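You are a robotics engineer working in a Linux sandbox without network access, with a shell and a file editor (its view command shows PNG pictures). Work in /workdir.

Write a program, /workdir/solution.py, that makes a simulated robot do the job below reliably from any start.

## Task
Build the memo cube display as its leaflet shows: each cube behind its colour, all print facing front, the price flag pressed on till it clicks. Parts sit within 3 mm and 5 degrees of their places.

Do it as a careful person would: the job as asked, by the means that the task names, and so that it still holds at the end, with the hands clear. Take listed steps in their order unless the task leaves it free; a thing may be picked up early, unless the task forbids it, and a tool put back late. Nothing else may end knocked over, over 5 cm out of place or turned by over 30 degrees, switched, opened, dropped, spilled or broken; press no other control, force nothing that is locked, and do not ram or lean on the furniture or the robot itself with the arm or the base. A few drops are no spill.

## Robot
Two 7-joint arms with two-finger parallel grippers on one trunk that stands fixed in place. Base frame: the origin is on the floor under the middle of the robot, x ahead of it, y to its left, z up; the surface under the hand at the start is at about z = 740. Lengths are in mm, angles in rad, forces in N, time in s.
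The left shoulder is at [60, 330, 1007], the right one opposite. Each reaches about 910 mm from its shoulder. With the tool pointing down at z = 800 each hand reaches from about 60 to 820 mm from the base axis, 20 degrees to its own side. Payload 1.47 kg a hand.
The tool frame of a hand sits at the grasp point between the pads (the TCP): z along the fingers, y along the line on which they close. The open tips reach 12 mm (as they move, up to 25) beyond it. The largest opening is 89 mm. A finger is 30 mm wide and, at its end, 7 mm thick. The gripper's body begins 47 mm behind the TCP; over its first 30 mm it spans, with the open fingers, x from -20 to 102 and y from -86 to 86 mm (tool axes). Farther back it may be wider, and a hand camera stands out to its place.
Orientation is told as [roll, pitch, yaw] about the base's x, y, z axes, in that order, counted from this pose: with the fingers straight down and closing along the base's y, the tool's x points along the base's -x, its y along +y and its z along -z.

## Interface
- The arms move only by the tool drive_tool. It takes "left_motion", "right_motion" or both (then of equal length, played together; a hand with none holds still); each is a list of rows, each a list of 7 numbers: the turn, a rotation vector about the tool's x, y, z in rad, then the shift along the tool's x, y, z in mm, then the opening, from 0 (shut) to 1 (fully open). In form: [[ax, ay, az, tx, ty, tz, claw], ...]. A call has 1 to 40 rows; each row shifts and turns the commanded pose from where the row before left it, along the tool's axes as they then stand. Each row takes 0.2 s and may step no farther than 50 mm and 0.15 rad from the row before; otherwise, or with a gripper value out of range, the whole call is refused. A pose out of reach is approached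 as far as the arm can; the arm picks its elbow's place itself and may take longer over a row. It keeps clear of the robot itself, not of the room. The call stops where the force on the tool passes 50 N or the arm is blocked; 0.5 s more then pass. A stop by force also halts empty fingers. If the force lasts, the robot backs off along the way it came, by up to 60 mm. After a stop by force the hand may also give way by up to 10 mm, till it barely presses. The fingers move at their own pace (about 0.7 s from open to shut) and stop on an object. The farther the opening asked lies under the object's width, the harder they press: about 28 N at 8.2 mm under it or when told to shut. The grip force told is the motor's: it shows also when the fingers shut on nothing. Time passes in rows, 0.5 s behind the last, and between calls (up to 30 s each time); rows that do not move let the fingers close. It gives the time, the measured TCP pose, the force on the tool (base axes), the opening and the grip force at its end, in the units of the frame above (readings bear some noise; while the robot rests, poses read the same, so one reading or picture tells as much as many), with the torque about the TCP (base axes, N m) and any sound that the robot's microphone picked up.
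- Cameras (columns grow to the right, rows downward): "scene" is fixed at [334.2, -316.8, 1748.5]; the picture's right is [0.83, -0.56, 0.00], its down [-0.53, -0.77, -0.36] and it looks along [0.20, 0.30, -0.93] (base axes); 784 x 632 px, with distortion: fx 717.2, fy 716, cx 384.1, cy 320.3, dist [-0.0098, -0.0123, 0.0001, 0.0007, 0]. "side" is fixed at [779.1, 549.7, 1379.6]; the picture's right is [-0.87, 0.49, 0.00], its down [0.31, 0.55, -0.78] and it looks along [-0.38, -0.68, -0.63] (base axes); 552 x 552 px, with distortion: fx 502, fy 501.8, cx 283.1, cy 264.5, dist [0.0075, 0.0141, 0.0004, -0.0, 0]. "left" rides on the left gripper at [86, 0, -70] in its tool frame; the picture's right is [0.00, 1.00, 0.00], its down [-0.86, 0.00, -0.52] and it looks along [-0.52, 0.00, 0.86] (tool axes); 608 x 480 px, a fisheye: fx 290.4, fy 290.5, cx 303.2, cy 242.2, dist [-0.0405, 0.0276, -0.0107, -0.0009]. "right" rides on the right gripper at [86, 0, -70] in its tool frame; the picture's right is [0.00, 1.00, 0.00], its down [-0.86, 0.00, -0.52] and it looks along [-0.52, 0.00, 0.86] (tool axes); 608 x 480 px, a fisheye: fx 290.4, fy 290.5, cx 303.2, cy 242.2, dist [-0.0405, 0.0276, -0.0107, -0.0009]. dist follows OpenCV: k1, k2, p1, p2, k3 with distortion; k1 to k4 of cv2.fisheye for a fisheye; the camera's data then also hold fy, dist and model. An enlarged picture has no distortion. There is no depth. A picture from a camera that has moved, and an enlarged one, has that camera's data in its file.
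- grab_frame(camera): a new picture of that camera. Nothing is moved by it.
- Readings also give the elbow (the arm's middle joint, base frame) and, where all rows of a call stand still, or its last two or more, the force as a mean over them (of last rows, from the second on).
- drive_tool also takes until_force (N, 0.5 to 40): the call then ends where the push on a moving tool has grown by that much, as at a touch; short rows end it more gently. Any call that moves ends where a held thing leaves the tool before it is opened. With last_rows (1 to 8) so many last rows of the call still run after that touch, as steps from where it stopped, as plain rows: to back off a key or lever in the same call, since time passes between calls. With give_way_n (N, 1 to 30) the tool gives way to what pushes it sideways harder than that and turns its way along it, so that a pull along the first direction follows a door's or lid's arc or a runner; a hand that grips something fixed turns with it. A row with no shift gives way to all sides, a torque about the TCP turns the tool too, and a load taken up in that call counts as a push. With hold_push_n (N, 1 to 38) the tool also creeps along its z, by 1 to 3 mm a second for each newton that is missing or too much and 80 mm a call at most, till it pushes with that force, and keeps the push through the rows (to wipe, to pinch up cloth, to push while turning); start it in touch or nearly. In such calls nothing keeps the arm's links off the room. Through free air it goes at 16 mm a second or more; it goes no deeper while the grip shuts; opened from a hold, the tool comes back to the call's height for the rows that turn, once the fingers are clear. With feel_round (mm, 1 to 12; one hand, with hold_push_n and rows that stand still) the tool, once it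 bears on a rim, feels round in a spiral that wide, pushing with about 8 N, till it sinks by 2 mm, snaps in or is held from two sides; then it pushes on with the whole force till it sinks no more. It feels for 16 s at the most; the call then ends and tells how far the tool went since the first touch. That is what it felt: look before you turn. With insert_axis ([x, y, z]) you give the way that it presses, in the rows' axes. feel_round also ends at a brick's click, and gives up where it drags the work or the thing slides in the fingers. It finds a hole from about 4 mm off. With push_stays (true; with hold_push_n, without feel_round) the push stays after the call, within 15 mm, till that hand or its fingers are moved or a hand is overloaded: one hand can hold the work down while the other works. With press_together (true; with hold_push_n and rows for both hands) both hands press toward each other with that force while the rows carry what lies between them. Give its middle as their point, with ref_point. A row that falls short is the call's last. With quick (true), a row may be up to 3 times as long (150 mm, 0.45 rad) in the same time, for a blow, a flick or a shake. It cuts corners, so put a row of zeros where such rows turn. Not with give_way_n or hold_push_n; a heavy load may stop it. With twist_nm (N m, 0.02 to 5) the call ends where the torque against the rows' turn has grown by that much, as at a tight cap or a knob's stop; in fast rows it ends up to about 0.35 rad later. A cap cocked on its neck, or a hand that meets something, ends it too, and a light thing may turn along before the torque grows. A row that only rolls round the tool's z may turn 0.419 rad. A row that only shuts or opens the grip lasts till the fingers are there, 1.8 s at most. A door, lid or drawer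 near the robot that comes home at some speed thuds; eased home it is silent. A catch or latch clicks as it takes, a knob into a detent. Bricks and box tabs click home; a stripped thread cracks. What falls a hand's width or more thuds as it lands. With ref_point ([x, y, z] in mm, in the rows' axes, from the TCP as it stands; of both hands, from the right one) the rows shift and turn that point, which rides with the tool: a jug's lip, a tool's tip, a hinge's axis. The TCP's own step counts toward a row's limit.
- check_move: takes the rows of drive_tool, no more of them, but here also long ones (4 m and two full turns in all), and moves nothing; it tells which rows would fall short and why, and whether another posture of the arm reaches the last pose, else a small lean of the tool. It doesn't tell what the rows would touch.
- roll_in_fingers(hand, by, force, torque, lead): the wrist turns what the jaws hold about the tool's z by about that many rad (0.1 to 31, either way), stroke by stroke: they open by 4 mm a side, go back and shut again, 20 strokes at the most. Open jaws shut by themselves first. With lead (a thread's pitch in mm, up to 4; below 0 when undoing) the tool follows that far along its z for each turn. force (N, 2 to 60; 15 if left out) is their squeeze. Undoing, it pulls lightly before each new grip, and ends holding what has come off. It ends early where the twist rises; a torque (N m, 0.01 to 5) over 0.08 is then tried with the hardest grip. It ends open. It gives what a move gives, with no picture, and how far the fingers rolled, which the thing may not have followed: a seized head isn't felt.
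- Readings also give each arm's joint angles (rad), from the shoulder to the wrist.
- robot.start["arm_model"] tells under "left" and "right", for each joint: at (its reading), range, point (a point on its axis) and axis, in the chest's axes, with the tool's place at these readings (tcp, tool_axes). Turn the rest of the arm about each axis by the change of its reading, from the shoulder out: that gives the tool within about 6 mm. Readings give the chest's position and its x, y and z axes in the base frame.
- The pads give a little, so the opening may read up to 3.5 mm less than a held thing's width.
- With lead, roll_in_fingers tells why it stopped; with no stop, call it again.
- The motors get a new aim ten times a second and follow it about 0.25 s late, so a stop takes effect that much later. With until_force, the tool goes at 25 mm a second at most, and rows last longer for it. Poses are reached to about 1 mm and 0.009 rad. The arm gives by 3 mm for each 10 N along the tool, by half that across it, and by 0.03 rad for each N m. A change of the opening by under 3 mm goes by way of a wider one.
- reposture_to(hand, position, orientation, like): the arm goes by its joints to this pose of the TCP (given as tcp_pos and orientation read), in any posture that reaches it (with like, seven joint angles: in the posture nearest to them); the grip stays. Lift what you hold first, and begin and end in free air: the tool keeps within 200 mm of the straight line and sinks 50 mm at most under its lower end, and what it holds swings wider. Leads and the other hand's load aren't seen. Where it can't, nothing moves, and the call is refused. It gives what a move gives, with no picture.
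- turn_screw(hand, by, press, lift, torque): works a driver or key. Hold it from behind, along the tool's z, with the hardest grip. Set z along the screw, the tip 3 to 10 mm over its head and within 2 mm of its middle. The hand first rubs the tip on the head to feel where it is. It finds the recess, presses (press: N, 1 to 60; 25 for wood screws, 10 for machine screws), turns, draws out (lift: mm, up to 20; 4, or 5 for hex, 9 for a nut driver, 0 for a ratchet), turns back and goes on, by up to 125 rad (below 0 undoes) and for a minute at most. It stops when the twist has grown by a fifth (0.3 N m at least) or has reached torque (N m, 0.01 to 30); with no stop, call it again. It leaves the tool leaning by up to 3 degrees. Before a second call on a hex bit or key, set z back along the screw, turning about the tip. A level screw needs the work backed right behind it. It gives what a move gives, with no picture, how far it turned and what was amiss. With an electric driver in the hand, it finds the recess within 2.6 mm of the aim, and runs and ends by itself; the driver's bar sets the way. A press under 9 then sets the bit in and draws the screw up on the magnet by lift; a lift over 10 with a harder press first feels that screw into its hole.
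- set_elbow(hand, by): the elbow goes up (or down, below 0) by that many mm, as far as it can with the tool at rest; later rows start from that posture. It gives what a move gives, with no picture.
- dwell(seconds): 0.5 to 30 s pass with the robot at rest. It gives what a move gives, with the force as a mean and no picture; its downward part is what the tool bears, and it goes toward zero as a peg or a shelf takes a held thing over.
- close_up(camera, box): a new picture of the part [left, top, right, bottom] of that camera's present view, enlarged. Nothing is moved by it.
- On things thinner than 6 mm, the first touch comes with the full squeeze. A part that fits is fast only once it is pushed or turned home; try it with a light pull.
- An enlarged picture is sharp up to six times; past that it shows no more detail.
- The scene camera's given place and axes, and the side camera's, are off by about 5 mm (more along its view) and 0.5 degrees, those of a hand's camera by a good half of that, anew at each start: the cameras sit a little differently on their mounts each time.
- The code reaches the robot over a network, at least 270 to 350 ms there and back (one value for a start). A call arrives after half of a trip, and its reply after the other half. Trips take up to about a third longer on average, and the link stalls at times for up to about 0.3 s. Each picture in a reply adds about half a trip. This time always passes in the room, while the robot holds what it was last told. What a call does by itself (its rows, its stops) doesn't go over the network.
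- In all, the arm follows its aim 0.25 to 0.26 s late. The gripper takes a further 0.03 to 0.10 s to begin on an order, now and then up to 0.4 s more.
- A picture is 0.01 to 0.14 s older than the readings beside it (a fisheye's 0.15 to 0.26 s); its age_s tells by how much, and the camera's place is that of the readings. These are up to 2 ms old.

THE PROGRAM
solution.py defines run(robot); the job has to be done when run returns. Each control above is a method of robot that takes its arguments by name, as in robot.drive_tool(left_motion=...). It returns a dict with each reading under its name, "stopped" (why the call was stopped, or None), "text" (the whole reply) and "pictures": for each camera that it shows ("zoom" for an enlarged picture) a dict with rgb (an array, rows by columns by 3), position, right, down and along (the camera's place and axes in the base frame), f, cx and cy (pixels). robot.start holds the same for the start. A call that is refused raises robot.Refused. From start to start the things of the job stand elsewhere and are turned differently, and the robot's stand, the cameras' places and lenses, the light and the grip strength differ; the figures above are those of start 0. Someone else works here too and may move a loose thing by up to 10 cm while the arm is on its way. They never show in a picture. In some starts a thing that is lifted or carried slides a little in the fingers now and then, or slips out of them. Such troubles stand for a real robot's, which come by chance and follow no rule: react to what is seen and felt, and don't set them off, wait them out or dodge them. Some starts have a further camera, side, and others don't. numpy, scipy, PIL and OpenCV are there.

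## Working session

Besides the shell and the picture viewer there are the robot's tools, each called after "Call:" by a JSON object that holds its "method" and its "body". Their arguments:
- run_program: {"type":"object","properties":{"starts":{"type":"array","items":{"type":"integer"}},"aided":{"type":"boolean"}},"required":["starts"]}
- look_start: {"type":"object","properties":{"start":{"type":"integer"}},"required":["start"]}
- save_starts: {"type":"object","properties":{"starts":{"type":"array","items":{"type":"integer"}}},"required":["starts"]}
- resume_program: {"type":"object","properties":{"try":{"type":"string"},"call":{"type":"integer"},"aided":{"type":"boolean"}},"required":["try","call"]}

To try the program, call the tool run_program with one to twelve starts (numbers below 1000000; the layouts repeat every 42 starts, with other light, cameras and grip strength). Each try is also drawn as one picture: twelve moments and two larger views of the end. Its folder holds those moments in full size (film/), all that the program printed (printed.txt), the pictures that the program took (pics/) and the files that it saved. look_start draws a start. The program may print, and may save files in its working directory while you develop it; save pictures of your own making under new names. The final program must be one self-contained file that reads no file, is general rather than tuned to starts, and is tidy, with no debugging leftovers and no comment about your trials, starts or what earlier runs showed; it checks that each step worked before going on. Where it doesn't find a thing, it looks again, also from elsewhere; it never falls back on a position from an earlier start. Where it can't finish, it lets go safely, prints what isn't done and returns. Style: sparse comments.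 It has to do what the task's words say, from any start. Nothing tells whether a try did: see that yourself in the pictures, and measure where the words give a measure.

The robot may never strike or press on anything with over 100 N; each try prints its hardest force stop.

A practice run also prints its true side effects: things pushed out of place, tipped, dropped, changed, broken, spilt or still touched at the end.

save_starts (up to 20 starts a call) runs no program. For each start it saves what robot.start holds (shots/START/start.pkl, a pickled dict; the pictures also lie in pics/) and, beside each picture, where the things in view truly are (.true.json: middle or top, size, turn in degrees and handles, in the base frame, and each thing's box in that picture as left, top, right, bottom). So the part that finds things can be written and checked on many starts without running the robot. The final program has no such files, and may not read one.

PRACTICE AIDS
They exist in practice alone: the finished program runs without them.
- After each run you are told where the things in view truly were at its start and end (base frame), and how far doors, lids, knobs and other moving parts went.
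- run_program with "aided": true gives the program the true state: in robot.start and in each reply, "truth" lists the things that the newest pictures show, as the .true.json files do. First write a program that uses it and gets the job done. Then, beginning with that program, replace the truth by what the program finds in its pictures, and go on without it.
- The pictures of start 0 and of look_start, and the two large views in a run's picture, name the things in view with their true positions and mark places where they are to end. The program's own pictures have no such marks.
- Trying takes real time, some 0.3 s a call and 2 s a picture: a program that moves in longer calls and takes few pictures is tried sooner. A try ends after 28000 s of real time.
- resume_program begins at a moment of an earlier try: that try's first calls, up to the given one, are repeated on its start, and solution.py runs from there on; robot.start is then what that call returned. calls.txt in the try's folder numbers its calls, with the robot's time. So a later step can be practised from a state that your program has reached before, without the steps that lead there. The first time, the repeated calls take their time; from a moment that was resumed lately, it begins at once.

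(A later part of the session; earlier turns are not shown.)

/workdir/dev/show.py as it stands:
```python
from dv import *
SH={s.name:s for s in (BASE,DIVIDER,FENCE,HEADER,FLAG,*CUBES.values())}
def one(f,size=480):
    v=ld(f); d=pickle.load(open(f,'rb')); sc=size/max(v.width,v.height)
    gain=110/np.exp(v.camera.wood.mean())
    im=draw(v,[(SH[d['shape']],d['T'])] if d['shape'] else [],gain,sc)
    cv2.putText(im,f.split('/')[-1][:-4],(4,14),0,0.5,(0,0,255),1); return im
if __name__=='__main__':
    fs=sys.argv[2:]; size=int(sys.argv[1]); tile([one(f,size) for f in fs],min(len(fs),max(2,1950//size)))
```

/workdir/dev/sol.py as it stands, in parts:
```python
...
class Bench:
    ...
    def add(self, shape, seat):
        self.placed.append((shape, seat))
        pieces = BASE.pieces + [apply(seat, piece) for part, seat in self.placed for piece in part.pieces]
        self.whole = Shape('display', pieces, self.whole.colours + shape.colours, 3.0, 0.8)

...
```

```bash
cd /workdir && for s in 35 0 2; do echo "=== $s"; dev/lk 022_start$s; done
```

```text
=== 35
[188] hunted 0.85 err [0.1, -0.4, 1.8] -6 tilt 90 92.0 ; [189] opt 0.0 l [-0, -17, 12] 70 ; [197] ! the divider has moved ; [215] hunted 0.88 err [-0, -0.4, 1.2] -6 tilt 90 91.0 ; [216] opt 0.0 l [-0, -17, 12] 70 ; [224] ! the divider has moved ; [242] hunted 0.89 err [0, -0.3, 1.8] -6 tilt 90 92.0 ; [243] opt 0.0 l [-0, -17, 12] 70 ; [252] ! the divider has moved ; [270] hunted 0.91 err [0.1, -0.4, 1.2] -6 tilt 90 90.0 ; [271] opt 0.0 l [-0, -17, 12] 70 ; [281] ! the divider has moved ; [284] SKIPPED divider

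[383] inspect blue cube 0.87 err [-0.5, -0.1, -0.7] 0 tilt 0 ; [384] opt 0.9 l [0, 0, 51] 50.6 ; [395] grip 50.9 ; [397] DROPPED blue cube 44 50 [473.  -1. 930.] ; [397] ! the blue cube was let go ; [453] hunted 0.07 err [84.1, -20.1, 61.1] -111 tilt 0 94.0 ; [460] hunted 0.12 err [90.6, -25.1, 86] 82 tilt 0 78.0 ; [473] hunted 0.09 err [82.2, -9, 61.1] -90 tilt 0 95.0 ; [480] hunted 0.12 err [92.8, -24.7, 88.8] -98 tilt 0 79.0 ; [480] ! the blue cube was not found ; [484] SKIPPED blue cube

[491] inspect header 0.88 err [-0.7, -0.2, 0.4] -0 tilt 3 ; [492] opt 0.1 r [0, 0, 109] 3.0 ; [500] grip 2.6 ; [502] DROPPED header 25 32 [494.  -8. 992.] ; [502] ! the header was let go ; [518] hunted 0.88 err [-0.2, -0.3, 0.1] -0 tilt 86 86.0 ; [519] opt 0.2 r [65, -24, 132] 20 ; [527] grip 19.9 ; [531] opt 7.0 l [-7, 0, 113] 3.0 ; [537] shown 0.84 ; [545] LOST header [ 451. -210. 1060.] 8.0  ; [545] ! the header slipped out of the fingers ; [611] ! the header was not found ; [614] SKIPPED header

[622] inspect flag 0.92 err [-0.7, -0.5, 0] -0 tilt 0 ; [623] opt 0.0 r [0, 0, 45] 2.4 ; [632] grip 2.6 ; [634] DROPPED flag 5 16 [468. -93. 894.] ; [634] ! the flag was let go ; [650] hunted 0.88 err [-0.2, -0.3, 0.7] 1 tilt 0 0.0 ; [651] opt 9.1 r [-11, 0, 50] 2.4 ; [659] grip 2.1 ; [675] ! the price flag missed the tab ; [707] ! the flag is put back ; [728] hunted 0.9 err [0.1, -0.5, 0.7] -0 tilt 0 0.0 ; [729] opt 11.2 r [4, 0, 47] 2.4 ; [737] grip 2.3 ; [753] ! the price flag missed the tab ; [787] ! the flag is put back ; [808] hunted 0.91 err [-0.1, -0.4, 0.6] 0 tilt 0 0.0 ; [809] opt 11.8 r [-11, 0, 50] 2.4 ; [817] grip 2.5 ; [832] ! the price flag missed the tab ; [869] ! the flag is put back ; [877] SKIPPED flag

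=== 0
[938] inspect header 0.92 err [0.8, 0.2, 1] -0 tilt 3 ; [939] opt 0.1 r [0, 0, 109] 3.0 ; [949] grip 2.7 ; [952] DROPPED header 1 13 [ 540. -432.  928.] ; [952] ! the header was let go ; [970] hunted 0.78 err [1.2, -0.2, 0.2] 0 tilt 102 102.0 ; [971] opt 1.1 r [65, 24, 132] 20 ; [978] ! the right hand met something ; [995] hunted 0.79 err [1.2, -0.1, 0.8] 0 tilt 102 102.0 ; [996] opt 1.9 r [65, 24, 132] 20 ; [1004] ! the right hand met something ; [1022] hunted 0.72 err [1.1, -0.1, 0.6] 0 tilt 102 102.0 ; [1023] opt 1.0 r [65, 24, 132] 20 ; [1030] ! the right hand met something ; [1033] SKIPPED header

[1040] inspect flag 0.94 err [0.6, 0.4, 0.4] 0 tilt 0 ; [1041] opt 5.7 r [-4, 0, 47] 2.4 ; [1050] grip 2.3 ; [1052] DROPPED flag 2 32 [ 607. -300.  927.] ; [1052] ! the flag was let go ; [1069] hunted 0.58 err [-24.6, 8.5, -19.1] 0 tilt 100 169.0 ; [1070] options [] ; [1070] way out 4.6 [  58. -100.    0.] ; [1070] drag 54.4 [ 681. -270.  784.] ; [1075] dragged [ 736. -371.  782.] [-1.1  1.8  4.4]  ; [1090] hunted 0.91 err [0.6, 0, 0.4] -0 tilt 100 100.0 ; [1091] opt 7.3 r [-0, -19, -1] 32 ; [1103] grip 31.7 ; [1107] opt 3.6 l [0, 0, 45] 2.4 ; [1113] shown 1.0 ; [1120] grip 2.7 ; [1140] ! the price flag missed the tab ; [1177] ! the flag is put back ; [1201] hunted 0.92 err [0.3, 0.3, 0.9] -0 tilt 0 0.0 ; [1202] opt 0.0 r [0, 0, 45] 2.4 ; [1213] grip 2.4 ; [1229] ! the price flag missed the tab ; [1266] ! the flag is put back ; [1288] hunted 0.91 err [0.3, -0.3, 0.9] 0 tilt 0 0.0 ; [1289] opt 95.6 r [11, -0, 50] 2.4 ; [1298] grip 2.4 ; [1314] ! the price flag missed the tab ; [1353] ! the flag is put back ; [1361] SKIPPED flag

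=== 2
[246] inspect fence 0.88 err [0.6, -0.5, 0.8] 0 tilt 0 ; [247] opt 7.0 r [109, 0, 36] 3.0 ; [255] grip 2.8 ; [257] DROPPED fence 11 15 [ 336. -200.  890.] ; [257] ! the fence was let go ; [275] hunted 0.85 err [0.5, -0.5, 0.9] -0 tilt 90 89.0 ; [276] opt 2.9 r [-28, 24, 12] 24 ; [285] grip 23.9 ; [287] LOST fence [ 372.  -62. 1051.] 11.5 heard: thud | stopped in row 8 (right hand): the held thing left the tool; the commanded ; [287] ! the fence slipped out of the fingers ; [304] hunted 0.11 err [140.7, -27.3, 85.5] -152 tilt 90 119.0 ; [310] hunted 0.16 err [129.4, -17.2, 85.2] -162 tilt 90 58.0 ; [322] hunted 0.09 err [153.3, -94.2, 104.1] -29 tilt 90 48.0 ; [328] hunted 0.27 err [158, -28.2, 21.8] 92 tilt 90 161.0 ; [377] ! the fence was not found ; [380] SKIPPED fence

[594] inspect flag 0.97 err [-0, -0.3, 0.4] -0 tilt 0 ; [595] opt 0.0 r [0, 0, 45] 2.4 ; [604] grip 2.3 ; [606] DROPPED flag 10 14 [ 438. -168.  946.] ; [606] ! the flag was let go ; [631] inspect flag 0.89 err [-0.2, -0.6, 0.4] -0 tilt 0 ; [632] opt 280.1 r [11, 0, 50] 2.4 ; [632] way out 1.7 [50.  0.  0.] ; [632] drag 84.9 [ 457. -166.  826.] ; [636] dragged [ 506. -167.  814.] [ 0.8 -0.4 -0.2]  ; [649] hunted 0.84 err [-0.2, -1, -0.4] -180 tilt 100 99.0 ; [650] opt 193.8 r [-0, 19, -1] 32 ; [650] way out 1.9 [ 13. -48.   0.] ; [650] drag 33.5 [ 486. -155.  784.] ; [654] dragged [ 499. -202.  765.] [-1.5  2.   4.7]  ; [667] hunted 0.89 err [0.3, -0.7, -0.1] 180 tilt 100 99.0 ; [668] opt 326.4 r [-0, 19, -1] 32 ; [668] way out 1.7 [25. 43.  0.] ; [668] drag 133.9 [ 530. -132.  770.] ; [672] dragged [554. -87. 765.] [-1.4 -3.7  5. ]  ; [685] hunted 0.87 err [0.8, -0.2, 0.1] 180 tilt 100 99.0 ; [686] opt 247.4 r [-0, 19, -1] 32 ; [686] way out 2.6 [-13. -48.   0.] ; [686] drag 26.0 [ 536. -144.  769.]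 ; [690] dragged [ 522. -191.  768.] [-0.4  0.1  0.4]  ; [710] hunted 0.86 err [0.3, -0.5, 0.1] 180 tilt 100 99.0 ; [711] opt 254.0 l [-0, 19, -1] 32 ; [711] way out 1.7 [ -0. -50.   0.] ; [711] drag 49.9 [ 530. -152.  769.] ; [715] dragged [ 530. -200.  765.] [-0.4 -0.3  0.5]  ; [738] hunted 0.9 err [0.1, -0.9, -0.1] 180 tilt 100 99.0 ; [739] opt 298.8 l [-0, 19, -1] 32 ; [739] way out 2.7 [ -0. -80.   0.] ; [739] drag 140.3 [ 514. -173.  772.] ; [743] dragged [ 513. -252.  765.] [-0.5  2.4  5.4]  ; [744] ! the flag could not be taken ; [760] hunted 0.52 err [-1.8, -0.4, -3.3] -179 tilt 100 112.0 ; [761] opt 299.3 l [-0, 19, -1] 32 ; [761] way out 3.2 [ 21. -77.   0.] ; [761] drag 266.9 [ 502. -169.  769.] ; [765] dragged [ 523. -247.  764.] [-2.3  2.7  4.8]  ; [779] hunted 0.91 err [-0.4, 0.1, -0.1] -180 tilt 100 99.0 ; [780] opt 358.6 l [-0, 19, -1] 32 ; [780] way out 1.7 [35. 35.  0.] ; [780] drag 74.6 [ 519. -151.  770.] ; [784] dragged [ 553. -118.  764.] [-1.9 -2.5  6.7]  ; [797] hunted 0.81 err [0, -0.1, 0.1] 0 tilt 100 99.0 ; [798] opt 305.5 l [-0, -19, -1] 32 ; [798] way out 2.2 [-13. -48.   0.] ; [798] drag 79.4 [ 520. -167.  771.] ; [802] dragged [ 508. -213.  771.] [0.4 3.4 5. ]  ; [823] hunted 0.65 err [0, -0.8, -1.3] -1 tilt 100 102.0 ; [824] opt 182.5 l [-0, -19, -1] 32 ; [824] way out 1.7 [50.  0.  0.] ; [824] drag 2.6 [ 501. -201.  770.] ; [828] dragged [ 550. -200.  765.] [-4.5 -0.3  6.4]  ; [841] hunted 0.87 err [0.6, -0.3, -0.1] -0 tilt 100 99.0 ; [842] opt 244.1 l [-0, -19, -1] 32 ; [842] way out 1.7 [25. 43.  0.] ; [842] drag 48.0 [ 488. -186.  774.] ; [846] dragged [ 515. -145.  764.] [-2.3 -3.7  5.8]  ; [860] hunted 0.88 err [-0.2, -0.3, -0.1] 0 tilt 100 99.0 ; [861] opt 197.9 l [-0, -19, -1] 32 ; [861] way out 1.7 [25. 43.  0.] ; [861] drag 16.3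 [ 498. -198.  773.] ; [865] dragged [ 521. -156.  764.] [ 0.6 -0.7  0.1]  ; [866] ! the flag could not be taken ; [882] hunted 0.92 err [0.6, -0.5, 0.2] -0 tilt 100 100.0 ; [883] opt 221.7 l [-0, -19, -1] 32 ; [883] way out 1.7 [ -0. -50.   0.] ; [883] drag 10.8 [ 511. -195.  770.] ; [887] dragged [ 512. -241.  765.] [0.1 3.2 5.1]  ; [908] hunted 0.84 err [0.5, -0.5, 0.1] -1 tilt 100 99.0 ; [909] opt 204.7 l [-0, -19, -1] 32 ; [909] way out 1.7 [35. 35.  0.] ; [909] drag 15.0 [ 510. -198.  770.] ; [913] dragged [ 544. -164.  764.] [-1.6 -1.6  5.5]  ; [927] hunted 0.81 err [0.7, -0.2, 1] 0 tilt 100 101.0 ; [928] opt 236.2 l [-0, -19, -1] 32 ; [928] way out 2.1 [ -0. -50.   0.] ; [928] drag 31.9 [ 511. -189.  771.] ; [932] dragged [ 511. -240.  765.] [1.  0.6 1.1]  ; [953] hunted 0.88 err [0.5, -0.3, 0.1] -0 tilt 100 100.0 ; [954] opt 206.6 l [-0, -19, -1] 32 ; [954] way out 1.9 [25. 43.  0.] ; [954] drag 23.4 [ 509. -200.  770.] ; [958] dragged [ 536. -158.  765.] [-1.  -1.2  4.9]  ; [972] hunted 0.86 err [-0.3, -0.8, 0.1] -0 tilt 100 100.0 ; [973] opt 203.2 l [-0, -19, -1] 32 ; [973] way out 1.7 [35. 35.  0.] ; [973] drag 13.6 [ 499. -212.  772.] ; [977] dragged [ 533. -176.  765.] [-2.3 -1.9  6.5]  ; [991] hunted 0.82 err [0.1, -0.9, 0.5] -0 tilt 100 100.0 ; [992] opt 212.4 l [-0, -19, -1] 32 ; [992] way out 1.7 [25. 43.  0.] ; [992] drag 27.7 [ 509. -200.  771.] ; [996] dragged [ 536. -160.  765.] [-1.1 -2.7  5.6]  ; [997] ! the flag could not be taken ; [1001] SKIPPED flag
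```

```bash
cd /workdir && grep -n -E "travel short|elbow" runs/022_start1/log.txt | head -40; echo; grep -n -E "travel short" runs/022_start33/log.txt | head; echo; grep -c "travel short" runs/02[012]*/log.txt
```

```text
2:[2]   elbow 119 [ 1.04 -0.4  -0.55  2.03 -0.2   1.45 -2.6 ]
5:[6]   elbow 183 [-0.35 -0.61 -0.23  2.26 -0.13  1.49 -2.46]
13:[18]   elbow -133 [-0.21 -0.63 -0.32  2.25 -0.19  1.5  -2.4 ]
32:[42]   elbow 159 [-0.45 -0.57 -0.16  2.22 -0.09  1.49 -2.52]
34:[46]   elbow 71 [ 0.42  0.65  0.33  1.24 -0.2   1.28  0.25]
42:[52]   elbow -183 [-0.34 -0.59 -0.24  2.25 -0.13  1.47 -2.47]
52:[63]   elbow 90 [-0.32 -0.61 -0.24  2.23 -0.14  1.51 -2.44]
70:[84]   elbow -298 [ 0.03 -1.02  0.23  2.76  0.19  1.4   2.47]
88:[105]   elbow 243 [-0.2  -0.63 -0.33  2.24 -0.19  1.51 -2.4 ]
110:[130]   elbow -148 [-0.38 -0.6  -0.21  2.24 -0.12  1.49 -2.48]
154:[182]   elbow -79 [ 0.04  0.47  0.34  1.44 -0.16  1.25  1.44]
175:[205]   elbow 258 [-0.21 -0.63 -0.32  2.23 -0.19  1.51 -2.4 ]
195:[226]   elbow 182 [-0.34 -0.59 -0.24  2.23 -0.12  1.49 -2.47]
201:[237]   elbow 82 [ 2.28 -0.34 -2.1   1.72 -0.31  1.25 -2.89]
203:[240]   elbow -162 [ 2.88  0.48 -2.29  2.29  0.38  1.21 -2.75]
205:[243]   elbow 90 [ 2.94 -0.51 -2.28  1.48 -0.39  1.33 -2.46]
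207:[245]   elbow -131 [-0.21 -0.63 -0.32  2.24 -0.18  1.51 -2.4 ]
212:[254]   elbow 77 [-0.41 -0.65  0.2   2.55  0.13  1.23  2.85]
216:[259]   elbow -71 [ 2.28  0.57 -2.99  2.24  0.08  1.47 -2.69]
218:[262]   elbow -86 [ 2.71  0.41 -2.65  2.27  0.24  1.31 -2.6 ]
230:[273]   elbow 74 [ 2.41 -0.38 -2.31  1.5  -0.34  1.34  0.97]
232:[276]   elbow -97 [ 2.9   0.42 -2.48  2.2   0.29  1.35 -2.69]
234:[279]   elbow -83 [ 2.24  0.24 -1.82  1.96  0.3   1.21 -0.96]
239:[282]   elbow -148 [ 2.4   0.09 -2.09  1.96  0.04  1.17  0.72]
241:[285]   elbow -74 [ 2.84  0.37 -2.76  2.27  0.19  1.28 -2.55]
250:[293]   elbow -164 [-0.46 -0.59 -0.15  2.23 -0.08  1.49 -2.52]
267:[316] travel short right [602.  79. 945.] ((111.46815845405703), (0.00468953034717419)) -2.38 [ 3.06 -1.22 -1.58  0.96 -1.27  1.76 -2.24] None
268:[317]   elbow 103 [ 3.06 -1.2  -1.62  0.96 -1.23  1.74 -2.25]
269:[318] travel short right [602.  79. 945.] ((109.04953426512846), (0.005830238149969128)) -2.32 [ 3.07 -1.2  -1.62  0.96 -1.23  1.74 -2.24] None
270:[319]   elbow 102 [ 3.07 -1.2  -1.62  0.96 -1.23  1.74 -2.24]
271:[320] travel short right [602.  79. 945.] ((106.41216939029675), (0.005830238149969128)) -2.33 [ 3.07 -1.2  -1.62  0.97 -1.23  1.74 -2.24] None
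272:[321]   elbow 103 [ 3.07 -1.19 -1.64  0.97 -1.22  1.73 -2.24]
273:[322] travel short right [602.  79. 945.] ((103.47795448945942), (0.010029985576310777)) -2.32 [ 3.05 -1.19 -1.63  1.   -1.23  1.72 -2.23] None
275:[325]   elbow 108 [ 3.06 -1.19 -1.63  0.99 -1.23  1.72 -2.23]
276:[326] travel short right [ 300. -520. 1080.] ((623.6224411077079), (1.2090261813844188)) -2.44 [ 3.06 -1.19 -1.63  0.98 -1.22  1.73 -2.23] None
277:[327]   elbow 104 [ 3.06 -1.17 -1.67  0.99 -1.19  1.71 -2.24]
278:[328] travel short right [ 300. -520. 1080.] ((621.6954381367902), (1.2090314908440918)) -2.44 [ 3.06 -1.19 -1.61  0.98 -1.24  1.74 -2.23] None
279:[329]   elbow 106 [ 3.06 -1.16 -1.66  0.98 -1.19  1.72 -2.24]
280:[330] travel short right [ 300. -520. 1080.] ((620.7108236343948), (1.2100261608905312)) -2.45 [ 3.07 -1.16 -1.66  0.97 -1.18  1.73 -2.24] None
281:[331]   elbow 100 [ 3.07 -1.16 -1.66  0.97 -1.18  1.73 -2.24]

278:[318] travel short right [ 590. -310.  985.] ((33.81476652791257), (0.013196721155237451)) -3.11 [-2.99 -0.28  3.06  1.64  0.02  1.22 -3.06] None
279:[319] travel short right [ 590. -310.  985.] ((23.909137480608123), (0.025702747867017806)) -3.11 [-2.98 -0.25  3.05  1.68  0.01  1.21 -3.06] None

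runs/020_start15/log.txt:0
runs/020_start16/log.txt:0
runs/020_start17/log.txt:0
runs/020_start18/log.txt:0
runs/020_start20/log.txt:0
runs/020_start21/log.txt:0
runs/020_start24/log.txt:0
runs/020_start26/log.txt:0
runs/020_start4/log.txt:0
runs/020_start40/log.txt:0
runs/020_start6/log.txt:0
runs/020_start8/log.txt:0
runs/021_start0/log.txt:0
runs/021_start27/log.txt:1
runs/021_start28/log.txt:0
runs/021_start3/log.txt:0
runs/021_start30/log.txt:0
runs/021_start32/log.txt:0
runs/022_start0/log.txt:0
runs/022_start1/log.txt:12
runs/022_start2/log.txt:0
runs/022_start27/log.txt:0
runs/022_start3/log.txt:0
runs/022_start30/log.txt:0
runs/022_start33/log.txt:2
runs/022_start35/log.txt:0
runs/022_start39/log.txt:0
runs/022_start41/log.txt:0
```

```bash
cd /workdir && sed -n 196,268p runs/022_start1/log.txt | cut -c1-170; head -5 runs/022_start1/calls.txt | cut -c1-200; sed -n 230,245p runs/022_start1/calls.txt | cut -c1-200
```

```text
[227]   at r [ 437. -243.  985.] -2.9 [ 0.17 -0.29  0.05  2.29  0.01  1.14 -2.93]
[229]   at r [ 437. -243.  985.] -2.92 [ 0.17 -0.29  0.05  2.29  0.01  1.14 -2.93]
[231]   at r [ 465. -280.  985.] -3.02 [ 0.13 -0.21 -0.01  2.23 -0.01  1.13 -3.01]
[233]   at r [ 350. -310.  985.] -3.08 [ 0.19 -0.66 -0.09  2.55 -0.06  1.25 -3.  ]
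[235]   at r [ 590. -310.  985.] -3.09 [ 2.21 -0.4  -2.    1.72 -0.38  1.27 -2.84]
[237]   elbow 82 [ 2.28 -0.34 -2.1   1.72 -0.31  1.25 -2.89]
[238]   at r [350. -80. 985.] -2.38 [ 2.63  0.65 -2.13  2.27  0.56  1.31 -2.91]
[240]   elbow -162 [ 2.88  0.48 -2.29  2.29  0.38  1.21 -2.75]
[241]   at r [590. -80. 985.] -2.77 [ 2.85 -0.57 -2.15  1.47 -0.48  1.36 -2.4 ]
[243]   elbow 90 [ 2.94 -0.51 -2.28  1.48 -0.39  1.33 -2.46]
[244]   at r [ 300. -520. 1080.] -2.54 [ 2.    0.61 -2.79  2.23  0.2   1.49 -2.82]
[245]   elbow -131 [-0.21 -0.63 -0.32  2.24 -0.18  1.51 -2.4 ]
[246]   at l [350. 150. 985.] -2.55 [ 0.38 -0.46  0.15  2.42  0.07  1.18 -2.65]
[248]   at l [590. 150. 985.] -2.83 [ 0.27  0.3   0.06  1.61 -0.02  1.24 -2.81]
[251]   at l [350. 380. 985.] 2.96 [-0.59 -0.68  0.35  2.54  0.22  1.25  2.75]
[253] survey left fence 0.4 0.21 err [32.0, 598.2, -24.0] 60 tilt 90
[254]   elbow 77 [-0.41 -0.65  0.2   2.55  0.13  1.23  2.85]
[255]   at l [590. 380. 985.] 3.03 [-0.19  0.2   0.1   1.73 -0.02  1.22  3.06]
[257] survey left fence 0.38 0.25 err [113.6, 588.9, -24.0] 62 tilt 90
[258]   at l [ 300.  520. 1080.] -2.62 [ 0.29 -0.79 -0.62  2.21 -0.43  1.62 -2.13]
[259]   elbow -71 [ 2.28  0.57 -2.99  2.24  0.08  1.47 -2.69]
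[260]   at r [ 418. -272. 1000.] -2.43 [ 2.52  0.45 -2.5   2.26  0.31  1.33 -2.67]
[262]   elbow -86 [ 2.71  0.41 -2.65  2.27  0.24  1.31 -2.6 ]
[263]   at r [ 579. -253. 1000.] -0.76 [ 2.35 -0.21 -2.14  1.83 -0.15  1.14 -0.59]
[265]   at r [ 577. -415. 1000.] 0.74 [ 2.11 -0.2  -2.18  1.81 -0.23  1.17  0.87]
[266]   neighbour header 0.62 err [0.6, -0.2, -0.7] 180 tilt 3
[266] hunt fence 0.4 err [110.7, -245.9, 72.0] 43 tilt 90 65.0
[267]   at r [ 518. -285. 1034.] -2.43 [ 2.19  0.03 -2.13  1.86  0.07  1.35 -2.5 ]
[269]   at r [ 629. -270. 1034.] -0.78 [ 2.49 -0.42 -2.21  1.5  -0.3   1.33 -0.56]
[271]   at r [ 629. -382. 1034.] 0.83 [ 2.29 -0.44 -2.14  1.5  -0.43  1.37  1.03]
[272] flips [(0.08), (0.07), (0.07), (0.07)]
[272] facing fence [0.2  0.55]
[272] hunted 0.08 err [114.0, -246.5, 73.2] -135 tilt 90 114.0
[272] hunt fence 0.37 err [-25.3, -69.7, 54.6] 142 tilt 90 126.0
[273]   elbow 74 [ 2.41 -0.38 -2.31  1.5  -0.34  1.34  0.97]
[274]   at r [ 370. -138. 1016.] -2.41 [ 2.78  0.46 -2.39  2.2   0.35  1.37 -2.74]
[276]   elbow -97 [ 2.9   0.42 -2.48  2.2   0.29  1.35 -2.69]
[277]   at r [ 465.  -78. 1016.] -0.8 [ 2.16  0.32 -1.78  1.95  0.39  1.24 -1.03]
[279]   elbow -83 [ 2.24  0.24 -1.82  1.96  0.3   1.21 -0.96]
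[280]   at r [ 512. -180. 1016.] 0.7 [ 1.83  0.59 -1.78  1.93  0.56  1.32  0.32]
[281] flips [(0.1), (0.09), (0.08), (0.1)]
[281] facing fence [0.26 0.2 ]
[281] hunted 0.1 err [-30.7, -64.1, 51.7] 138 tilt 90 48.0
[282]   elbow -148 [ 2.4   0.09 -2.09  1.96  0.04  1.17  0.72]
[283]   at r [ 419. -272. 1000.] -2.41 [ 2.57  0.43 -2.54  2.27  0.29  1.3  -2.64]
[285]   elbow -74 [ 2.84  0.37 -2.76  2.27  0.19  1.28 -2.55]
[286]   at r [ 579. -253. 1000.] -0.75 [ 2.45 -0.18 -2.26  1.81 -0.11  1.16 -0.61]
[288]   at r [ 577. -414. 1000.] 0.74 [ 2.25 -0.18 -2.33  1.8  -0.2   1.17  0.84]
[289]   neighbour header 0.62 err [0.6, -0.3, -0.7] 180 tilt 3
[289] hunt fence 0.31 err [111.6, -89.5, 88.9] -111 tilt 90 79.0
[289] TROUBLE the fence was not found
[292]   at r [ 300. -520. 1080.] -2.58 [ 2.08  0.61 -2.86  2.23  0.16  1.5  -2.79]
[292] SKIPPED fence
[292] ==== blue cube 627
[293]   elbow -164 [-0.46 -0.59 -0.15  2.23 -0.08  1.49 -2.52]
[294]   at l [711. 129. 945.] -1.17 [ 0.14  0.88  0.35  0.84 -0.27  1.46 -1.09]
[297]   at l [523.  68. 945.] -0.93 [ 0.08  0.25  0.47  1.83 -0.13  1.09 -0.88]
[299] facing blue cube [0.11 0.09 0.43 0.1 ]
[299] inspect blue cube 0.99 err [0.3, 0.6, -0.1] 0 tilt 0
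[299]   neighbour green cube 0.78 err [0.4, 0.0, -0.2] -180 tilt 0
[300] options [((10.8), 'l', [-3.0, 0.0, 52.0], (50.6)), ((12.6), 'l', [0.0, 0.0, 51.0], (50.6)), ((13.4), 'l', [3.0, 0.0, 52.0], (50.6))]
[301]   at l [672.  85. 877.] 2.01 [0.28 0.69 0.07 1.33 0.1  1.06 1.95]
[302] check 0.86 [0.22 0.33 0.11] [ 0.03  0.6  -0.05]
[304]   settle [-0.72 -1.66 -0.71] [-4.  -0.4  0.7]
[305]   settle [-0.09  0.52 -0.54] [ 5.2 -1.5  2. ]
[307] check 0.13 [-0.41  0.56 -0.29] [ 0.02 -0.03 -2.09]
[307] TROUBLE the blue cube has moved
[310]   at l [ 300.  520. 1080.] -2.66 [ 0.37 -0.83 -0.66  2.21 -0.47  1.64 -2.09]
[310] ==== blue cube 666
[312] survey scene blue cube 0.85 0.87 err [-0.9, 0.5, 1.3] 90 tilt 0
[313]   at r [ 706. -144.  945.] -2.9 [ 3.03 -0.94 -2.27  0.91 -0.67  1.52 -2.61]
[316] travel short right [602.  79. 945.] ((111.46815845405703), (0.00468953034717419)) -2.38 [ 3.06 -1.22 -1.58  0.96 -1.27  1.76 -2.24] None
[317]   elbow 103 [ 3.06 -1.2  -1.62  0.96 -1.23  1.74 -2.25]
1 2.9 s drive_tool
2 4.3 s set_elbow
3 7.2 s drive_tool
4 7.5 s grab_frame
5 14.9 s close_up
230 479.8 s grab_frame
231 481.5 s drive_tool
232 481.8 s grab_frame
233 483.8 s drive_tool
234 484.1 s grab_frame
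235 488.3 s drive_tool
236 488.6 s grab_frame
237 490.5 s set_elbow
238 493.1 s drive_tool
239 493.5 s grab_frame
240 495.2 s set_elbow
241 497.4 s drive_tool
242 497.7 s grab_frame
243 499.5 s set_elbow
244 504.1 s drive_tool
245 505.5 s set_elbow
```

```bash
cd /workdir && grep -n -A14 "^\[188\] hunted" runs/022_start35/log.txt | cut -c1-200; ls runs/022_start35/ | sed -n 1,200p | grep -E "v19[0-9]|v18[0-9]"; echo; grep -n -A12 "^\[970\] hunted" runs/022_start0/log.txt | cut -c1-200; ls runs/022_start0/ | grep -E "v97[0-9]"; grep -n -B12 -A6 "^\[632\] options" runs/022_start2/log.txt | cut -c1-200
```

```text
159:[188] hunted 0.85 err [0.1, -0.4, 1.8] -6 tilt 90 92.0
160-[189] options [((0.0), 'l', [-0.0, -17.0, 12.0], 70), ((1.0), 'r', [-0.0, -17.0, 12.0], 70), ((314.9), 'l', [-24.0, -23.0, 17.0], 33)]
161-[190]   at l [413.  78. 845.] 1.85 [ 0.07  0.07  0.56  2.36 -0.12  0.71  1.9 ]
162-[191] check 0.82 [ 0.55  0.72 -0.03] [ 0.07 -1.22  0.02]
163-[193]   settle [-1.96 -1.05 -0.45] [-0.3  0.1  1.1]
164-[194]   settle [-0.46  0.45 -0.25] [-0.3  0.1  1.1]
165-[195] touched [0.13 0.68 1.29] [0.12 0.02 0.  ] [1.  0.3 2.2]
166-[197] check 0.0 [0. 0. 0.] [0. 0. 0.]
167-[197] TROUBLE the divider has moved
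168-[200]   at l [ 300.  520. 1080.] -2.6 [ 0.41 -0.84 -0.68  2.2  -0.49  1.65 -2.06]
169-[200] ==== divider 393
170-[201]   elbow 235 [-0.27 -0.62 -0.29  2.24 -0.16  1.5  -2.43]
171-[202]   at r [ 343.  -60. 1000.] -2.39 [ 0.35 -0.25  0.35  2.18  0.14  1.26 -2.5 ]
172-[204]   at r [ 463.   47. 1000.] -0.75 [ 0.38  0.24  0.39  1.68 -0.05  1.19 -0.66]
173-[206]   at r [ 554.  -86. 1000.] 0.74 [ 0.34  0.22  0.15  1.69 -0.09  1.19  0.77]
v180_062_hunt.pkl
v180_063_hunt.pkl
v180_064_hunt.pkl
v188_065_hunted.pkl
v188_066_hunted.pkl
v188_067_hunted.pkl
v191_068_check.pkl
v197_069_check.pkl

767:[970] hunted 0.78 err [1.2, -0.2, 0.2] 0 tilt 102 102.0
768-[971] options [((1.1), 'r', [65.0, 24.0, 132.0], 20)]
769-[972]   at r [ 558. -238.  847.] 2.23 [-2.18 -0.47  2.35  1.93  0.19  0.99  2.11]
770-[973] check 1.0 [0.4  0.13 0.03] [ 0.04  0.01 -0.08]
771-[975]   settle [-0.26 -1.34 -0.59] [ 0.3  2.3 -3.9]
772-[976]   settle [ 0.54 -0.24  0.71] [ 0.3  2.3 -3.9]
773-[977]   settle [ 0.17 -0.05  0.21] [0.4 2.3 5.1]
774-[978] TROUBLE the right hand met something
775-[981]   at r [ 300. -520. 1080.] -2.57 [-1.93  1.47  2.47  2.11 -0.9   2.23 -1.47]
776-[981] ==== header 2129
777-[982]   elbow 260 [-3.    0.72  2.6   2.23 -0.35  1.56 -2.22]
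778-[983]   at r [ 491. -355. 1000.] -2.37 [-2.23  0.18  2.21  2.05 -0.1   1.25 -2.32]
779-[985]   at r [ 652. -368. 1000.] -0.72 [-2.59 -0.48  2.31  1.48  0.42  1.29 -0.96]
v970_239_hunted.pkl
v970_240_hunted.pkl
v970_241_hunted.pkl
v973_242_check.pkl
522-[617]   at r [ 300. -520. 1080.] -2.59 [ 0.05 -0.68 -0.49  2.22 -0.3   1.54 -2.28]
523-[619] survey scene flag 0.71 0.36 err [228.5, 565.5, -0.1] 140 tilt 0
524-[620] survey scene flag 0.61 0.2 err [117.0, 532.1, -0.1] -178 tilt 0
525-[621] survey scene flag 0.57 0.16 err [50.9, 592.8, -0.1] -179 tilt 0
526-[622] survey scene flag 0.55 0.79 err [-0.4, 0.7, 0.0] -179 tilt 0
527-[623] survey scene fence 0.36 0.26 err [333.7, 586.4, 11.0] 108 tilt 90
528-[624]   elbow 113 [-0.42 -0.59 -0.18  2.23 -0.1   1.49 -2.5 ]
529-[625]   at r [ 606. -149.  945.] 1.89 [-0.43  0.56  0.96  1.61 -0.47  1.23  2.17]
530-[628]   elbow 94 [-0.18  0.44  0.62  1.62 -0.26  1.17  2.04]
531-[629]   at r [ 436. -153.  945.] 2.03 [-0.25 -0.2   0.66  2.28  0.14  1.02  1.88]
532-[631] facing flag [0.03 0.2 ]
533-[631] inspect flag 0.89 err [-0.2, -0.6, 0.4] -0 tilt 0
534:[632] options [((280.1), 'r', [11.0, 0.0, 50.0], (2.4)), ((288.3), 'r', [11.0, -0.0, 50.0], (2.4)), ((291.5), 'r', [7.0, 0.0, 49.0], (2.4))]
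535:[632] options [((280.1), 'r', [11.0, 0.0, 50.0], (2.4)), ((288.3), 'r', [11.0, -0.0, 50.0], (2.4)), ((291.5), 'r', [7.0, 0.0, 49.0], (2.4))]
536-[632] way out 1.7 [50.  0.  0.]
537-[632] drag 84.9 [ 457. -166.  826.]
538-[633]   at r [ 457. -166.  886.] 0.37 [-0.12 -0.04  0.5   2.33  0.02  0.84  0.37]
539-[636] dragged [ 506. -167.  814.] [ 0.8 -0.4 -0.2] 
540-[638]   at r [ 377. -132. 1000.] -2.4 [ 0.18 -0.31  0.31  2.24  0.14  1.27 -2.51]
541-[640]   at r [ 517.  -52. 1000.] -0.74 [ 0.16  0.17  0.39  1.77 -0.02  1.16 -0.68]
```

```bash
cd /workdir && python3 dev/show.py 420 runs/022_start1/v30[27]*check.pkl runs/022_start35/v19[17]*check.pkl runs/022_start2/v631*inspect.pkl runs/022_start0/v973*.pkl runs/022_start0/v970_239*.pkl; ls runs/022_start2/pics | sed -n 1,400p | tail -n 250 | head -5; ls runs/022_start2/
```

```text
164_right.json
164_right.png
165_zoom.json
165_zoom.png
166_scene.json
calls.txt
film
film.png
log.txt
pics
printed.txt
solution.py
v015_001_calright.pkl
v015_002_calright.pkl
v015_003_calright.pkl
v015_004_calright.pkl
v015_005_calright.pkl
v027_006_calleft.pkl
v027_007_calleft.pkl
v027_008_calleft.pkl
v027_009_calleft.pkl
v027_010_calleft.pkl
v030_011_scene.pkl
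v031_012_survey.pkl
v032_013_survey.pkl
v033_014_survey.pkl
v034_015_survey.pkl
v035_016_survey.pkl
v036_017_survey.pkl
v037_018_survey.pkl
v038_019_survey.pkl
v039_020_survey.pkl
v040_021_survey.pkl
v041_022_survey.pkl
v048_023_inspect.pkl
v048_024_inspect.pkl
v051_025_check.pkl
v058_026_check.pkl
v070_027_hunt.pkl
v070_028_hunt.pkl
v070_029_hunt.pkl
v076_030_hunted.pkl
v076_031_hunted.pkl
v076_032_hunted.pkl
v079_033_check.pkl
v087_034_check.pkl
v097_035_shown.pkl
v097_036_shown.pkl
v099_037_check.pkl
v103_038_check.pkl
v114_039_base.pkl
v115_040_base.pkl
v116_041_held.pkl
v116_042_held.pkl
v126_043_base.pkl
v127_044_base.pkl
v127_045_after.pkl
v127_046_after.pkl
v136_047_inspect.pkl
v136_048_inspect.pkl
v139_049_check.pkl
v145_050_check.pkl
v151_051_base.pkl
v152_052_base.pkl
v153_053_held.pkl
v153_054_held.pkl
v183_055_base.pkl
v184_056_base.pkl
v185_057_held.pkl
v185_058_held.pkl
v197_059_base.pkl
v198_060_base.pkl
v198_061_after.pkl
v198_062_after.pkl
v205_063_inspect.pkl
v205_064_inspect.pkl
v208_065_check.pkl
v213_066_check.pkl
v218_067_base.pkl
v219_068_base.pkl
v220_069_held.pkl
v220_070_held.pkl
v237_071_base.pkl
v238_072_base.pkl
v238_073_after.pkl
v238_074_after.pkl
v246_075_inspect.pkl
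v246_076_inspect.pkl
v249_077_check.pkl
v254_078_check.pkl
v269_079_hunt.pkl
v269_080_hunt.pkl
v269_081_hunt.pkl
v275_082_hunted.pkl
v275_083_hunted.pkl
v275_084_hunted.pkl
v278_085_check.pkl
v284_086_check.pkl
v298_087_hunt.pkl
v298_088_hunt.pkl
v298_089_hunt.pkl
v304_090_hunted.pkl
v304_091_hunted.pkl
v304_092_hunted.pkl
v310_093_hunted.pkl
v310_094_hunted.pkl
v310_095_hunted.pkl
v316_096_hunt.pkl
v316_097_hunt.pkl
v316_098_hunt.pkl
v322_099_hunted.pkl
v322_100_hunted.pkl
v322_101_hunted.pkl
v328_102_hunted.pkl
v328_103_hunted.pkl
v328_104_hunted.pkl
v331_105_survey.pkl
v332_106_survey.pkl
v333_107_survey.pkl
v336_108_sweep.pkl
v337_109_survey.pkl
v338_110_survey.pkl
v339_111_survey.pkl
v340_112_survey.pkl
v342_113_sweep.pkl
v344_114_sweep.pkl
v346_115_sweep.pkl
v348_116_sweep.pkl
v350_117_sweep.pkl
v351_118_survey.pkl
v352_119_survey.pkl
v353_120_survey.pkl
v354_121_survey.pkl
v356_122_sweep.pkl
v359_123_sweep.pkl
v361_124_sweep.pkl
v362_125_survey.pkl
v365_126_sweep.pkl
v366_127_survey.pkl
v368_128_sweep.pkl
v377_129_hunt.pkl
v377_130_hunt.pkl
v377_131_hunt.pkl
v387_132_inspect.pkl
v387_133_inspect.pkl
v390_134_check.pkl
v395_135_check.pkl
v408_136_hunt.pkl
v408_137_hunt.pkl
v408_138_hunt.pkl
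v414_139_hunted.pkl
v414_140_hunted.pkl
v414_141_hunted.pkl
v417_142_check.pkl
v423_143_check.pkl
v436_144_hunt.pkl
v436_145_hunt.pkl
v436_146_hunt.pkl
v442_147_hunted.pkl
v442_148_hunted.pkl
v442_149_hunted.pkl
v445_150_check.pkl
v452_151_check.pkl
v465_152_hunt.pkl
v465_153_hunt.pkl
v465_154_hunt.pkl
v473_155_hunted.pkl
v473_156_hunted.pkl
v473_157_hunted.pkl
v476_158_check.pkl
v481_159_check.pkl
v485_160_base.pkl
v486_161_held.pkl
v498_162_base.pkl
v498_163_after.pkl
v506_164_inspect.pkl
v506_165_inspect.pkl
v509_166_check.pkl
v515_167_check.pkl
v527_168_hunt.pkl
v527_169_hunt.pkl
v527_170_hunt.pkl
v533_171_hunted.pkl
v533_172_hunted.pkl
v533_173_hunted.pkl
v536_174_check.pkl
v542_175_check.pkl
v553_176_shown.pkl
v553_177_shown.pkl
v555_178_check.pkl
v561_179_check.pkl
v572_180_base.pkl
v573_181_base.pkl
v573_182_held.pkl
v586_183_base.pkl
v587_184_base.pkl
v587_185_after.pkl
v587_186_after.pkl
v594_187_inspect.pkl
v594_188_inspect.pkl
v597_189_check.pkl
v603_190_check.pkl
v616_191_hunt.pkl
v616_192_hunt.pkl
v616_193_hunt.pkl
v619_194_survey.pkl
v620_195_survey.pkl
v621_196_survey.pkl
v622_197_survey.pkl
v623_198_survey.pkl
v631_199_inspect.pkl
v631_200_inspect.pkl
v643_201_hunt.pkl
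v643_202_hunt.pkl
v643_203_hunt.pkl
v649_204_hunted.pkl
v649_205_hunted.pkl
v649_206_hunted.pkl
v661_207_hunt.pkl
v661_208_hunt.pkl
v661_209_hunt.pkl
v667_210_hunted.pkl
v667_211_hunted.pkl
v667_212_hunted.pkl
v679_213_hunt.pkl
v679_214_hunt.pkl
v679_215_hunt.pkl
v685_216_hunted.pkl
v685_217_hunted.pkl
v685_218_hunted.pkl
v697_219_hunt.pkl
v697_220_hunt.pkl
v697_221_hunt.pkl
v703_222_hunt.pkl
v703_223_hunt.pkl
v703_224_hunt.pkl
v710_225_hunted.pkl
v710_226_hunted.pkl
v710_227_hunted.pkl
v723_228_hunt.pkl
v723_229_hunt.pkl
v723_230_hunt.pkl
v730_231_hunt.pkl
v730_232_hunt.pkl
v730_233_hunt.pkl
v738_234_hunted.pkl
v738_235_hunted.pkl
v738_236_hunted.pkl
v754_237_hunt.pkl
v754_238_hunt.pkl
v754_239_hunt.pkl
v760_240_hunted.pkl
v760_241_hunted.pkl
v760_242_hunted.pkl
v773_243_hunt.pkl
v773_244_hunt.pkl
v773_245_hunt.pkl
v779_246_hunted.pkl
v779_247_hunted.pkl
v779_248_hunted.pkl
v791_249_hunt.pkl
v791_250_hunt.pkl
v791_251_hunt.pkl
v797_252_hunted.pkl
v797_253_hunted.pkl
v797_254_hunted.pkl
v810_255_hunt.pkl
v810_256_hunt.pkl
v810_257_hunt.pkl
v817_258_hunt.pkl
v817_259_hunt.pkl
v817_260_hunt.pkl
v823_261_hunted.pkl
v823_262_hunted.pkl
v823_263_hunted.pkl
v835_264_hunt.pkl
v835_265_hunt.pkl
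v835_266_hunt.pkl
v841_267_hunted.pkl
v841_268_hunted.pkl
v841_269_hunted.pkl
v854_270_hunt.pkl
v854_271_hunt.pkl
v854_272_hunt.pkl
v860_273_hunted.pkl
v860_274_hunted.pkl
v860_275_hunted.pkl
v876_276_hunt.pkl
v876_277_hunt.pkl
v876_278_hunt.pkl
v882_279_hunted.pkl
v882_280_hunted.pkl
v882_281_hunted.pkl
v895_282_hunt.pkl
v895_283_hunt.pkl
v895_284_hunt.pkl
v902_285_hunt.pkl
v902_286_hunt.pkl
v902_287_hunt.pkl
v908_288_hunted.pkl
v908_289_hunted.pkl
v908_290_hunted.pkl
v921_291_hunt.pkl
v921_292_hunt.pkl
v921_293_hunt.pkl
v927_294_hunted.pkl
v927_295_hunted.pkl
v927_296_hunted.pkl
v940_297_hunt.pkl
v940_298_hunt.pkl
v940_299_hunt.pkl
v947_300_hunt.pkl
v947_301_hunt.pkl
v947_302_hunt.pkl
v953_303_hunted.pkl
v953_304_hunted.pkl
v953_305_hunted.pkl
v966_306_hunt.pkl
v966_307_hunt.pkl
v966_308_hunt.pkl
v972_309_hunted.pkl
v972_310_hunted.pkl
v972_311_hunted.pkl
v985_312_hunt.pkl
v985_313_hunt.pkl
v985_314_hunt.pkl
v991_315_hunted.pkl
v991_316_hunted.pkl
v991_317_hunted.pkl
```

View /workdir/out/a.png

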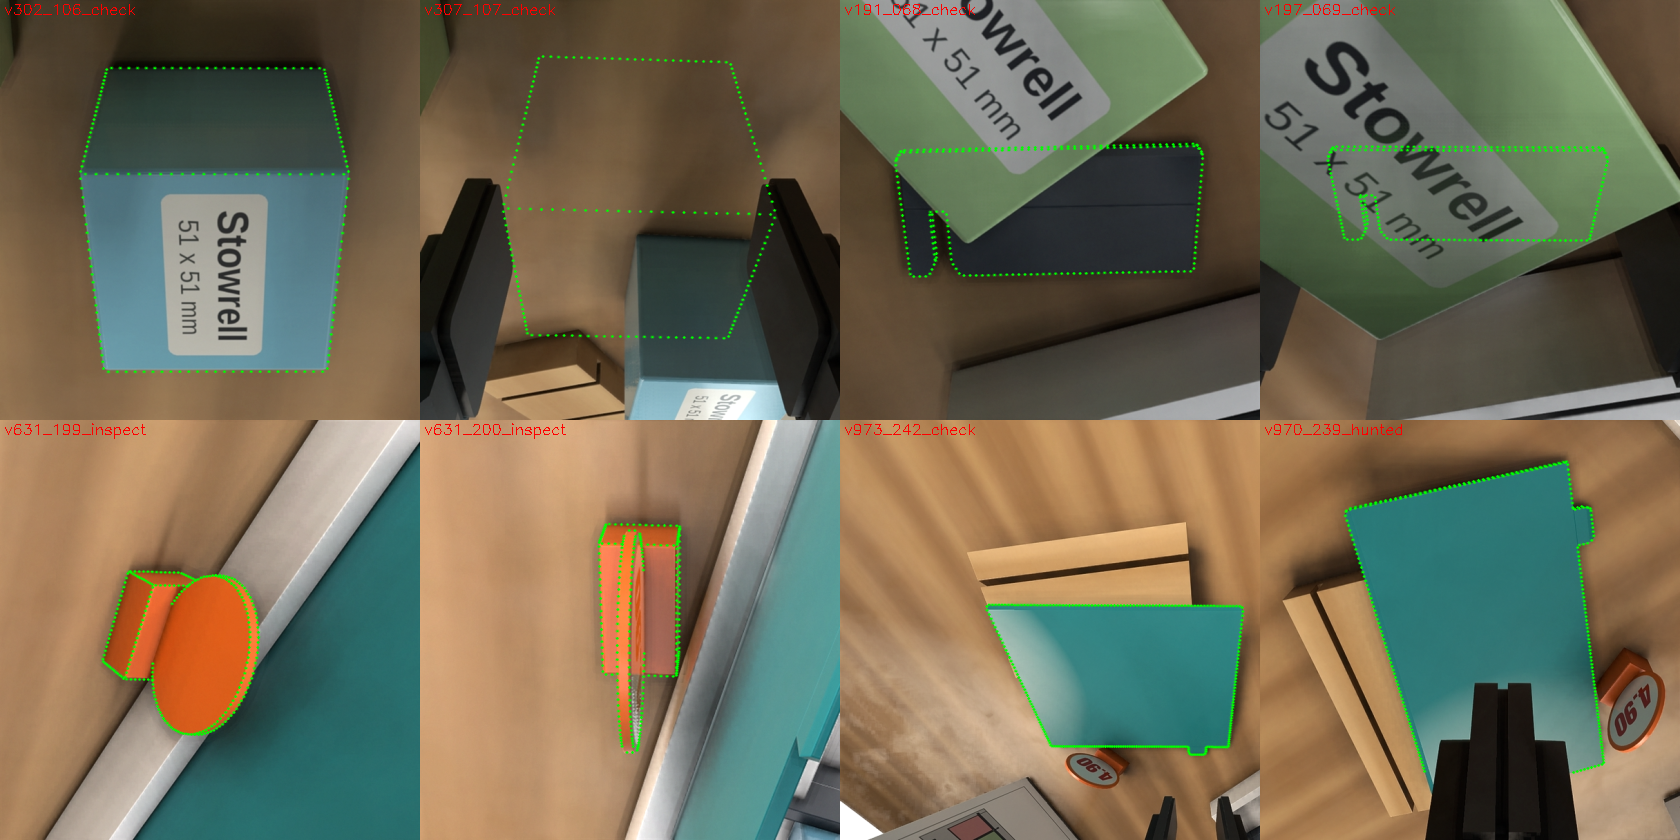

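```bash
cd /workdir && cat > solution.py <<'E'
import numpy as np
def run(robot):
    s = robot.start
    q = np.array(s['right_joint angles']); print(q, s['right_tcp_pos'], s['right_orientation'])
    like = q.copy(); like[0] -= np.pi*np.sign(q[0]); like[1] *= -1; like[2] -= np.pi*np.sign(q[2])
    tries = [('same', s['right_tcp_pos'], s['right_orientation'], like),
             ('up', np.add(s['right_tcp_pos'], (0, 0, 60)), s['right_orientation'], like),
             ('home', (300, -520, 1080), (0, 0, -1.2), [-0.39, -0.6, -0.2, 2.24, -0.11, 1.49, -2.49]),
             ('mid', (450, -300, 1080), (0, 0, 0), [0.2, -0.3, 0, 2.2, 0, 1.3, -2.9]),
             ('home any', (300, -520, 1080), (0, 0, -1.2), None)]
    for name, p, o, l in tries:
        try:
            k = {} if l is None else {'like': [float(v) for v in l]}
            r = robot.reposture_to(hand='right', position=[float(v) for v in p], orientation=[float(v) for v in o], **k)
            print(name, 'OK', r['right_joint angles'], r['right_tcp_pos'], r['time_s'], r['stopped'])
        except robot.Refused as e:
            print(name, 'refused', e)
E
grep -h "  at " runs/020_*/log.txt | python3 -c "
import sys,re,numpy as np
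q=[[float(x) for x in re.findall(r'\[([^\]]*)\]',l)[-1].split()] for l in sys.stdin]
q=np.array(q); print(len(q), (abs(q[:,0])>1.8).mean(), (abs(q[:,0])>2.7).mean(), (abs(q[:,2])>2.7).mean())"
```

```text
877 0.09920182440136831 0.004561003420752566 0.0011402508551881414
```

Call:
{"method": "resume_program", "body": {"try": "022_start1", "call": 316, "aided": true}}

```text
start 1: the program ran to its end; ended at 691 s after 5 calls; force stops 0; side effects: none; picture: runs/023_start1/film.png
truly, at the start (base frame, mm): display base middle [464.0, -62.0, 757.0], turned 25.0 degrees; divider middle [647.0, -79.0, 762.0], turned -61.0 degrees; divider middle [667.0, -114.0, 762.0], turned -61.0 degrees; divider middle [686.0, -149.0, 762.0], turned -61.0 degrees; front fence middle [507.0, -333.0, 758.0], turned -144.0 degrees; header board middle [534.0, -370.0, 808.0], turned -144.0 degrees; memo cube middle [682.0, 242.0, 765.0], turned -75.0 degrees; memo cube middle [672.0, 81.0, 765.0], turned -85.0 degrees; memo cube middle [598.0, 129.0, 765.0], turned -89.0 degrees; memo cube middle [457.0, 154.0, 765.0], turned -85.0 degrees; price flag middle [492.0, -203.0, 772.0], turned -108.0 degrees; marker cap middle [505.0, 320.0, 756.0], turned -90.0 degrees; nib holder middle [575.0, 320.0, 766.0], turned -90.0 degrees; marker cap middle [505.0, 380.0, 756.0], turned -90.0 degrees; ink cartridge middle [665.0, 335.0, 803.0], turned -90.0 degrees; nib holder middle [575.0, 380.0, 766.0], turned -90.0 degrees
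truly, at the end (base frame, mm): display base middle [464.0, -62.0, 757.0], turned 25.0 degrees; divider middle [419.0, -97.0, 764.0], turned 25.0 degrees; divider middle [469.0, -72.0, 764.0], turned 26.0 degrees; divider middle [519.0, -48.0, 764.0], turned 26.0 degrees; front fence middle [469.0, -80.0, 782.0], turned 28.0 degrees; header board middle [533.0, -369.0, 808.0], turned -144.0 degrees; memo cube middle [682.0, 242.0, 765.0], turned -75.0 degrees; memo cube middle [706.0, 5.0, 765.0], turned -90.0 degrees; memo cube middle [598.0, 129.0, 765.0], turned -89.0 degrees; memo cube middle [457.0, 154.0, 765.0], turned -85.0 degrees; price flag middle [492.0, -203.0, 772.0], turned -108.0 degrees; marker cap middle [505.0, 440.0, 756.0], turned -90.0 degrees; marker cap middle [505.0, 380.0, 756.0], turned -90.0 degrees; marker block middle [540.0, 600.0, 757.0], turned -90.0 degrees; nib holder middle [575.0, 440.0, 766.0], turned -90.0 degrees; board holder middle [521.0, -353.0, 749.0], turned -144.0 degrees
[ 3.065 -1.22  -1.583  0.96  -1.274  1.761 -2.243] [648.2, -23.1, 946.8] [-0.001, 0.0, 0.009]
same OK [-0.082, 1.248, 1.611, 0.965, -1.323, 1.782, -2.238] [648.3, -23.2, 946.6] 681.2 None
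up OK [0.066, 1.112, 1.466, 0.714, -1.19, 1.848, -2.344] [648.5, -23.4, 1006.5] 682.6 None
home OK [-0.36, -0.607, -0.223, 2.244, -0.122, 1.491, -2.478] [299.5, -519.9, 1080.0] 685.7 None
mid OK [0.26, -0.304, -0.157, 2.025, -0.047, 1.415, -3.025] [449.6, -301.2, 1080.2] 688.1 None
home any OK [-0.251, -0.616, -0.291, 2.239, -0.169, 1.499, -2.423] [300.9, -519.6, 1079.9] 690.7 None
```

```bash
cd /workdir && python3 dev/show.py 520 runs/022_start2/v98[5]_31[234]*hunt.pkl runs/022_start2/v991_31[567]*.pkl
```

```text
(no output)
```

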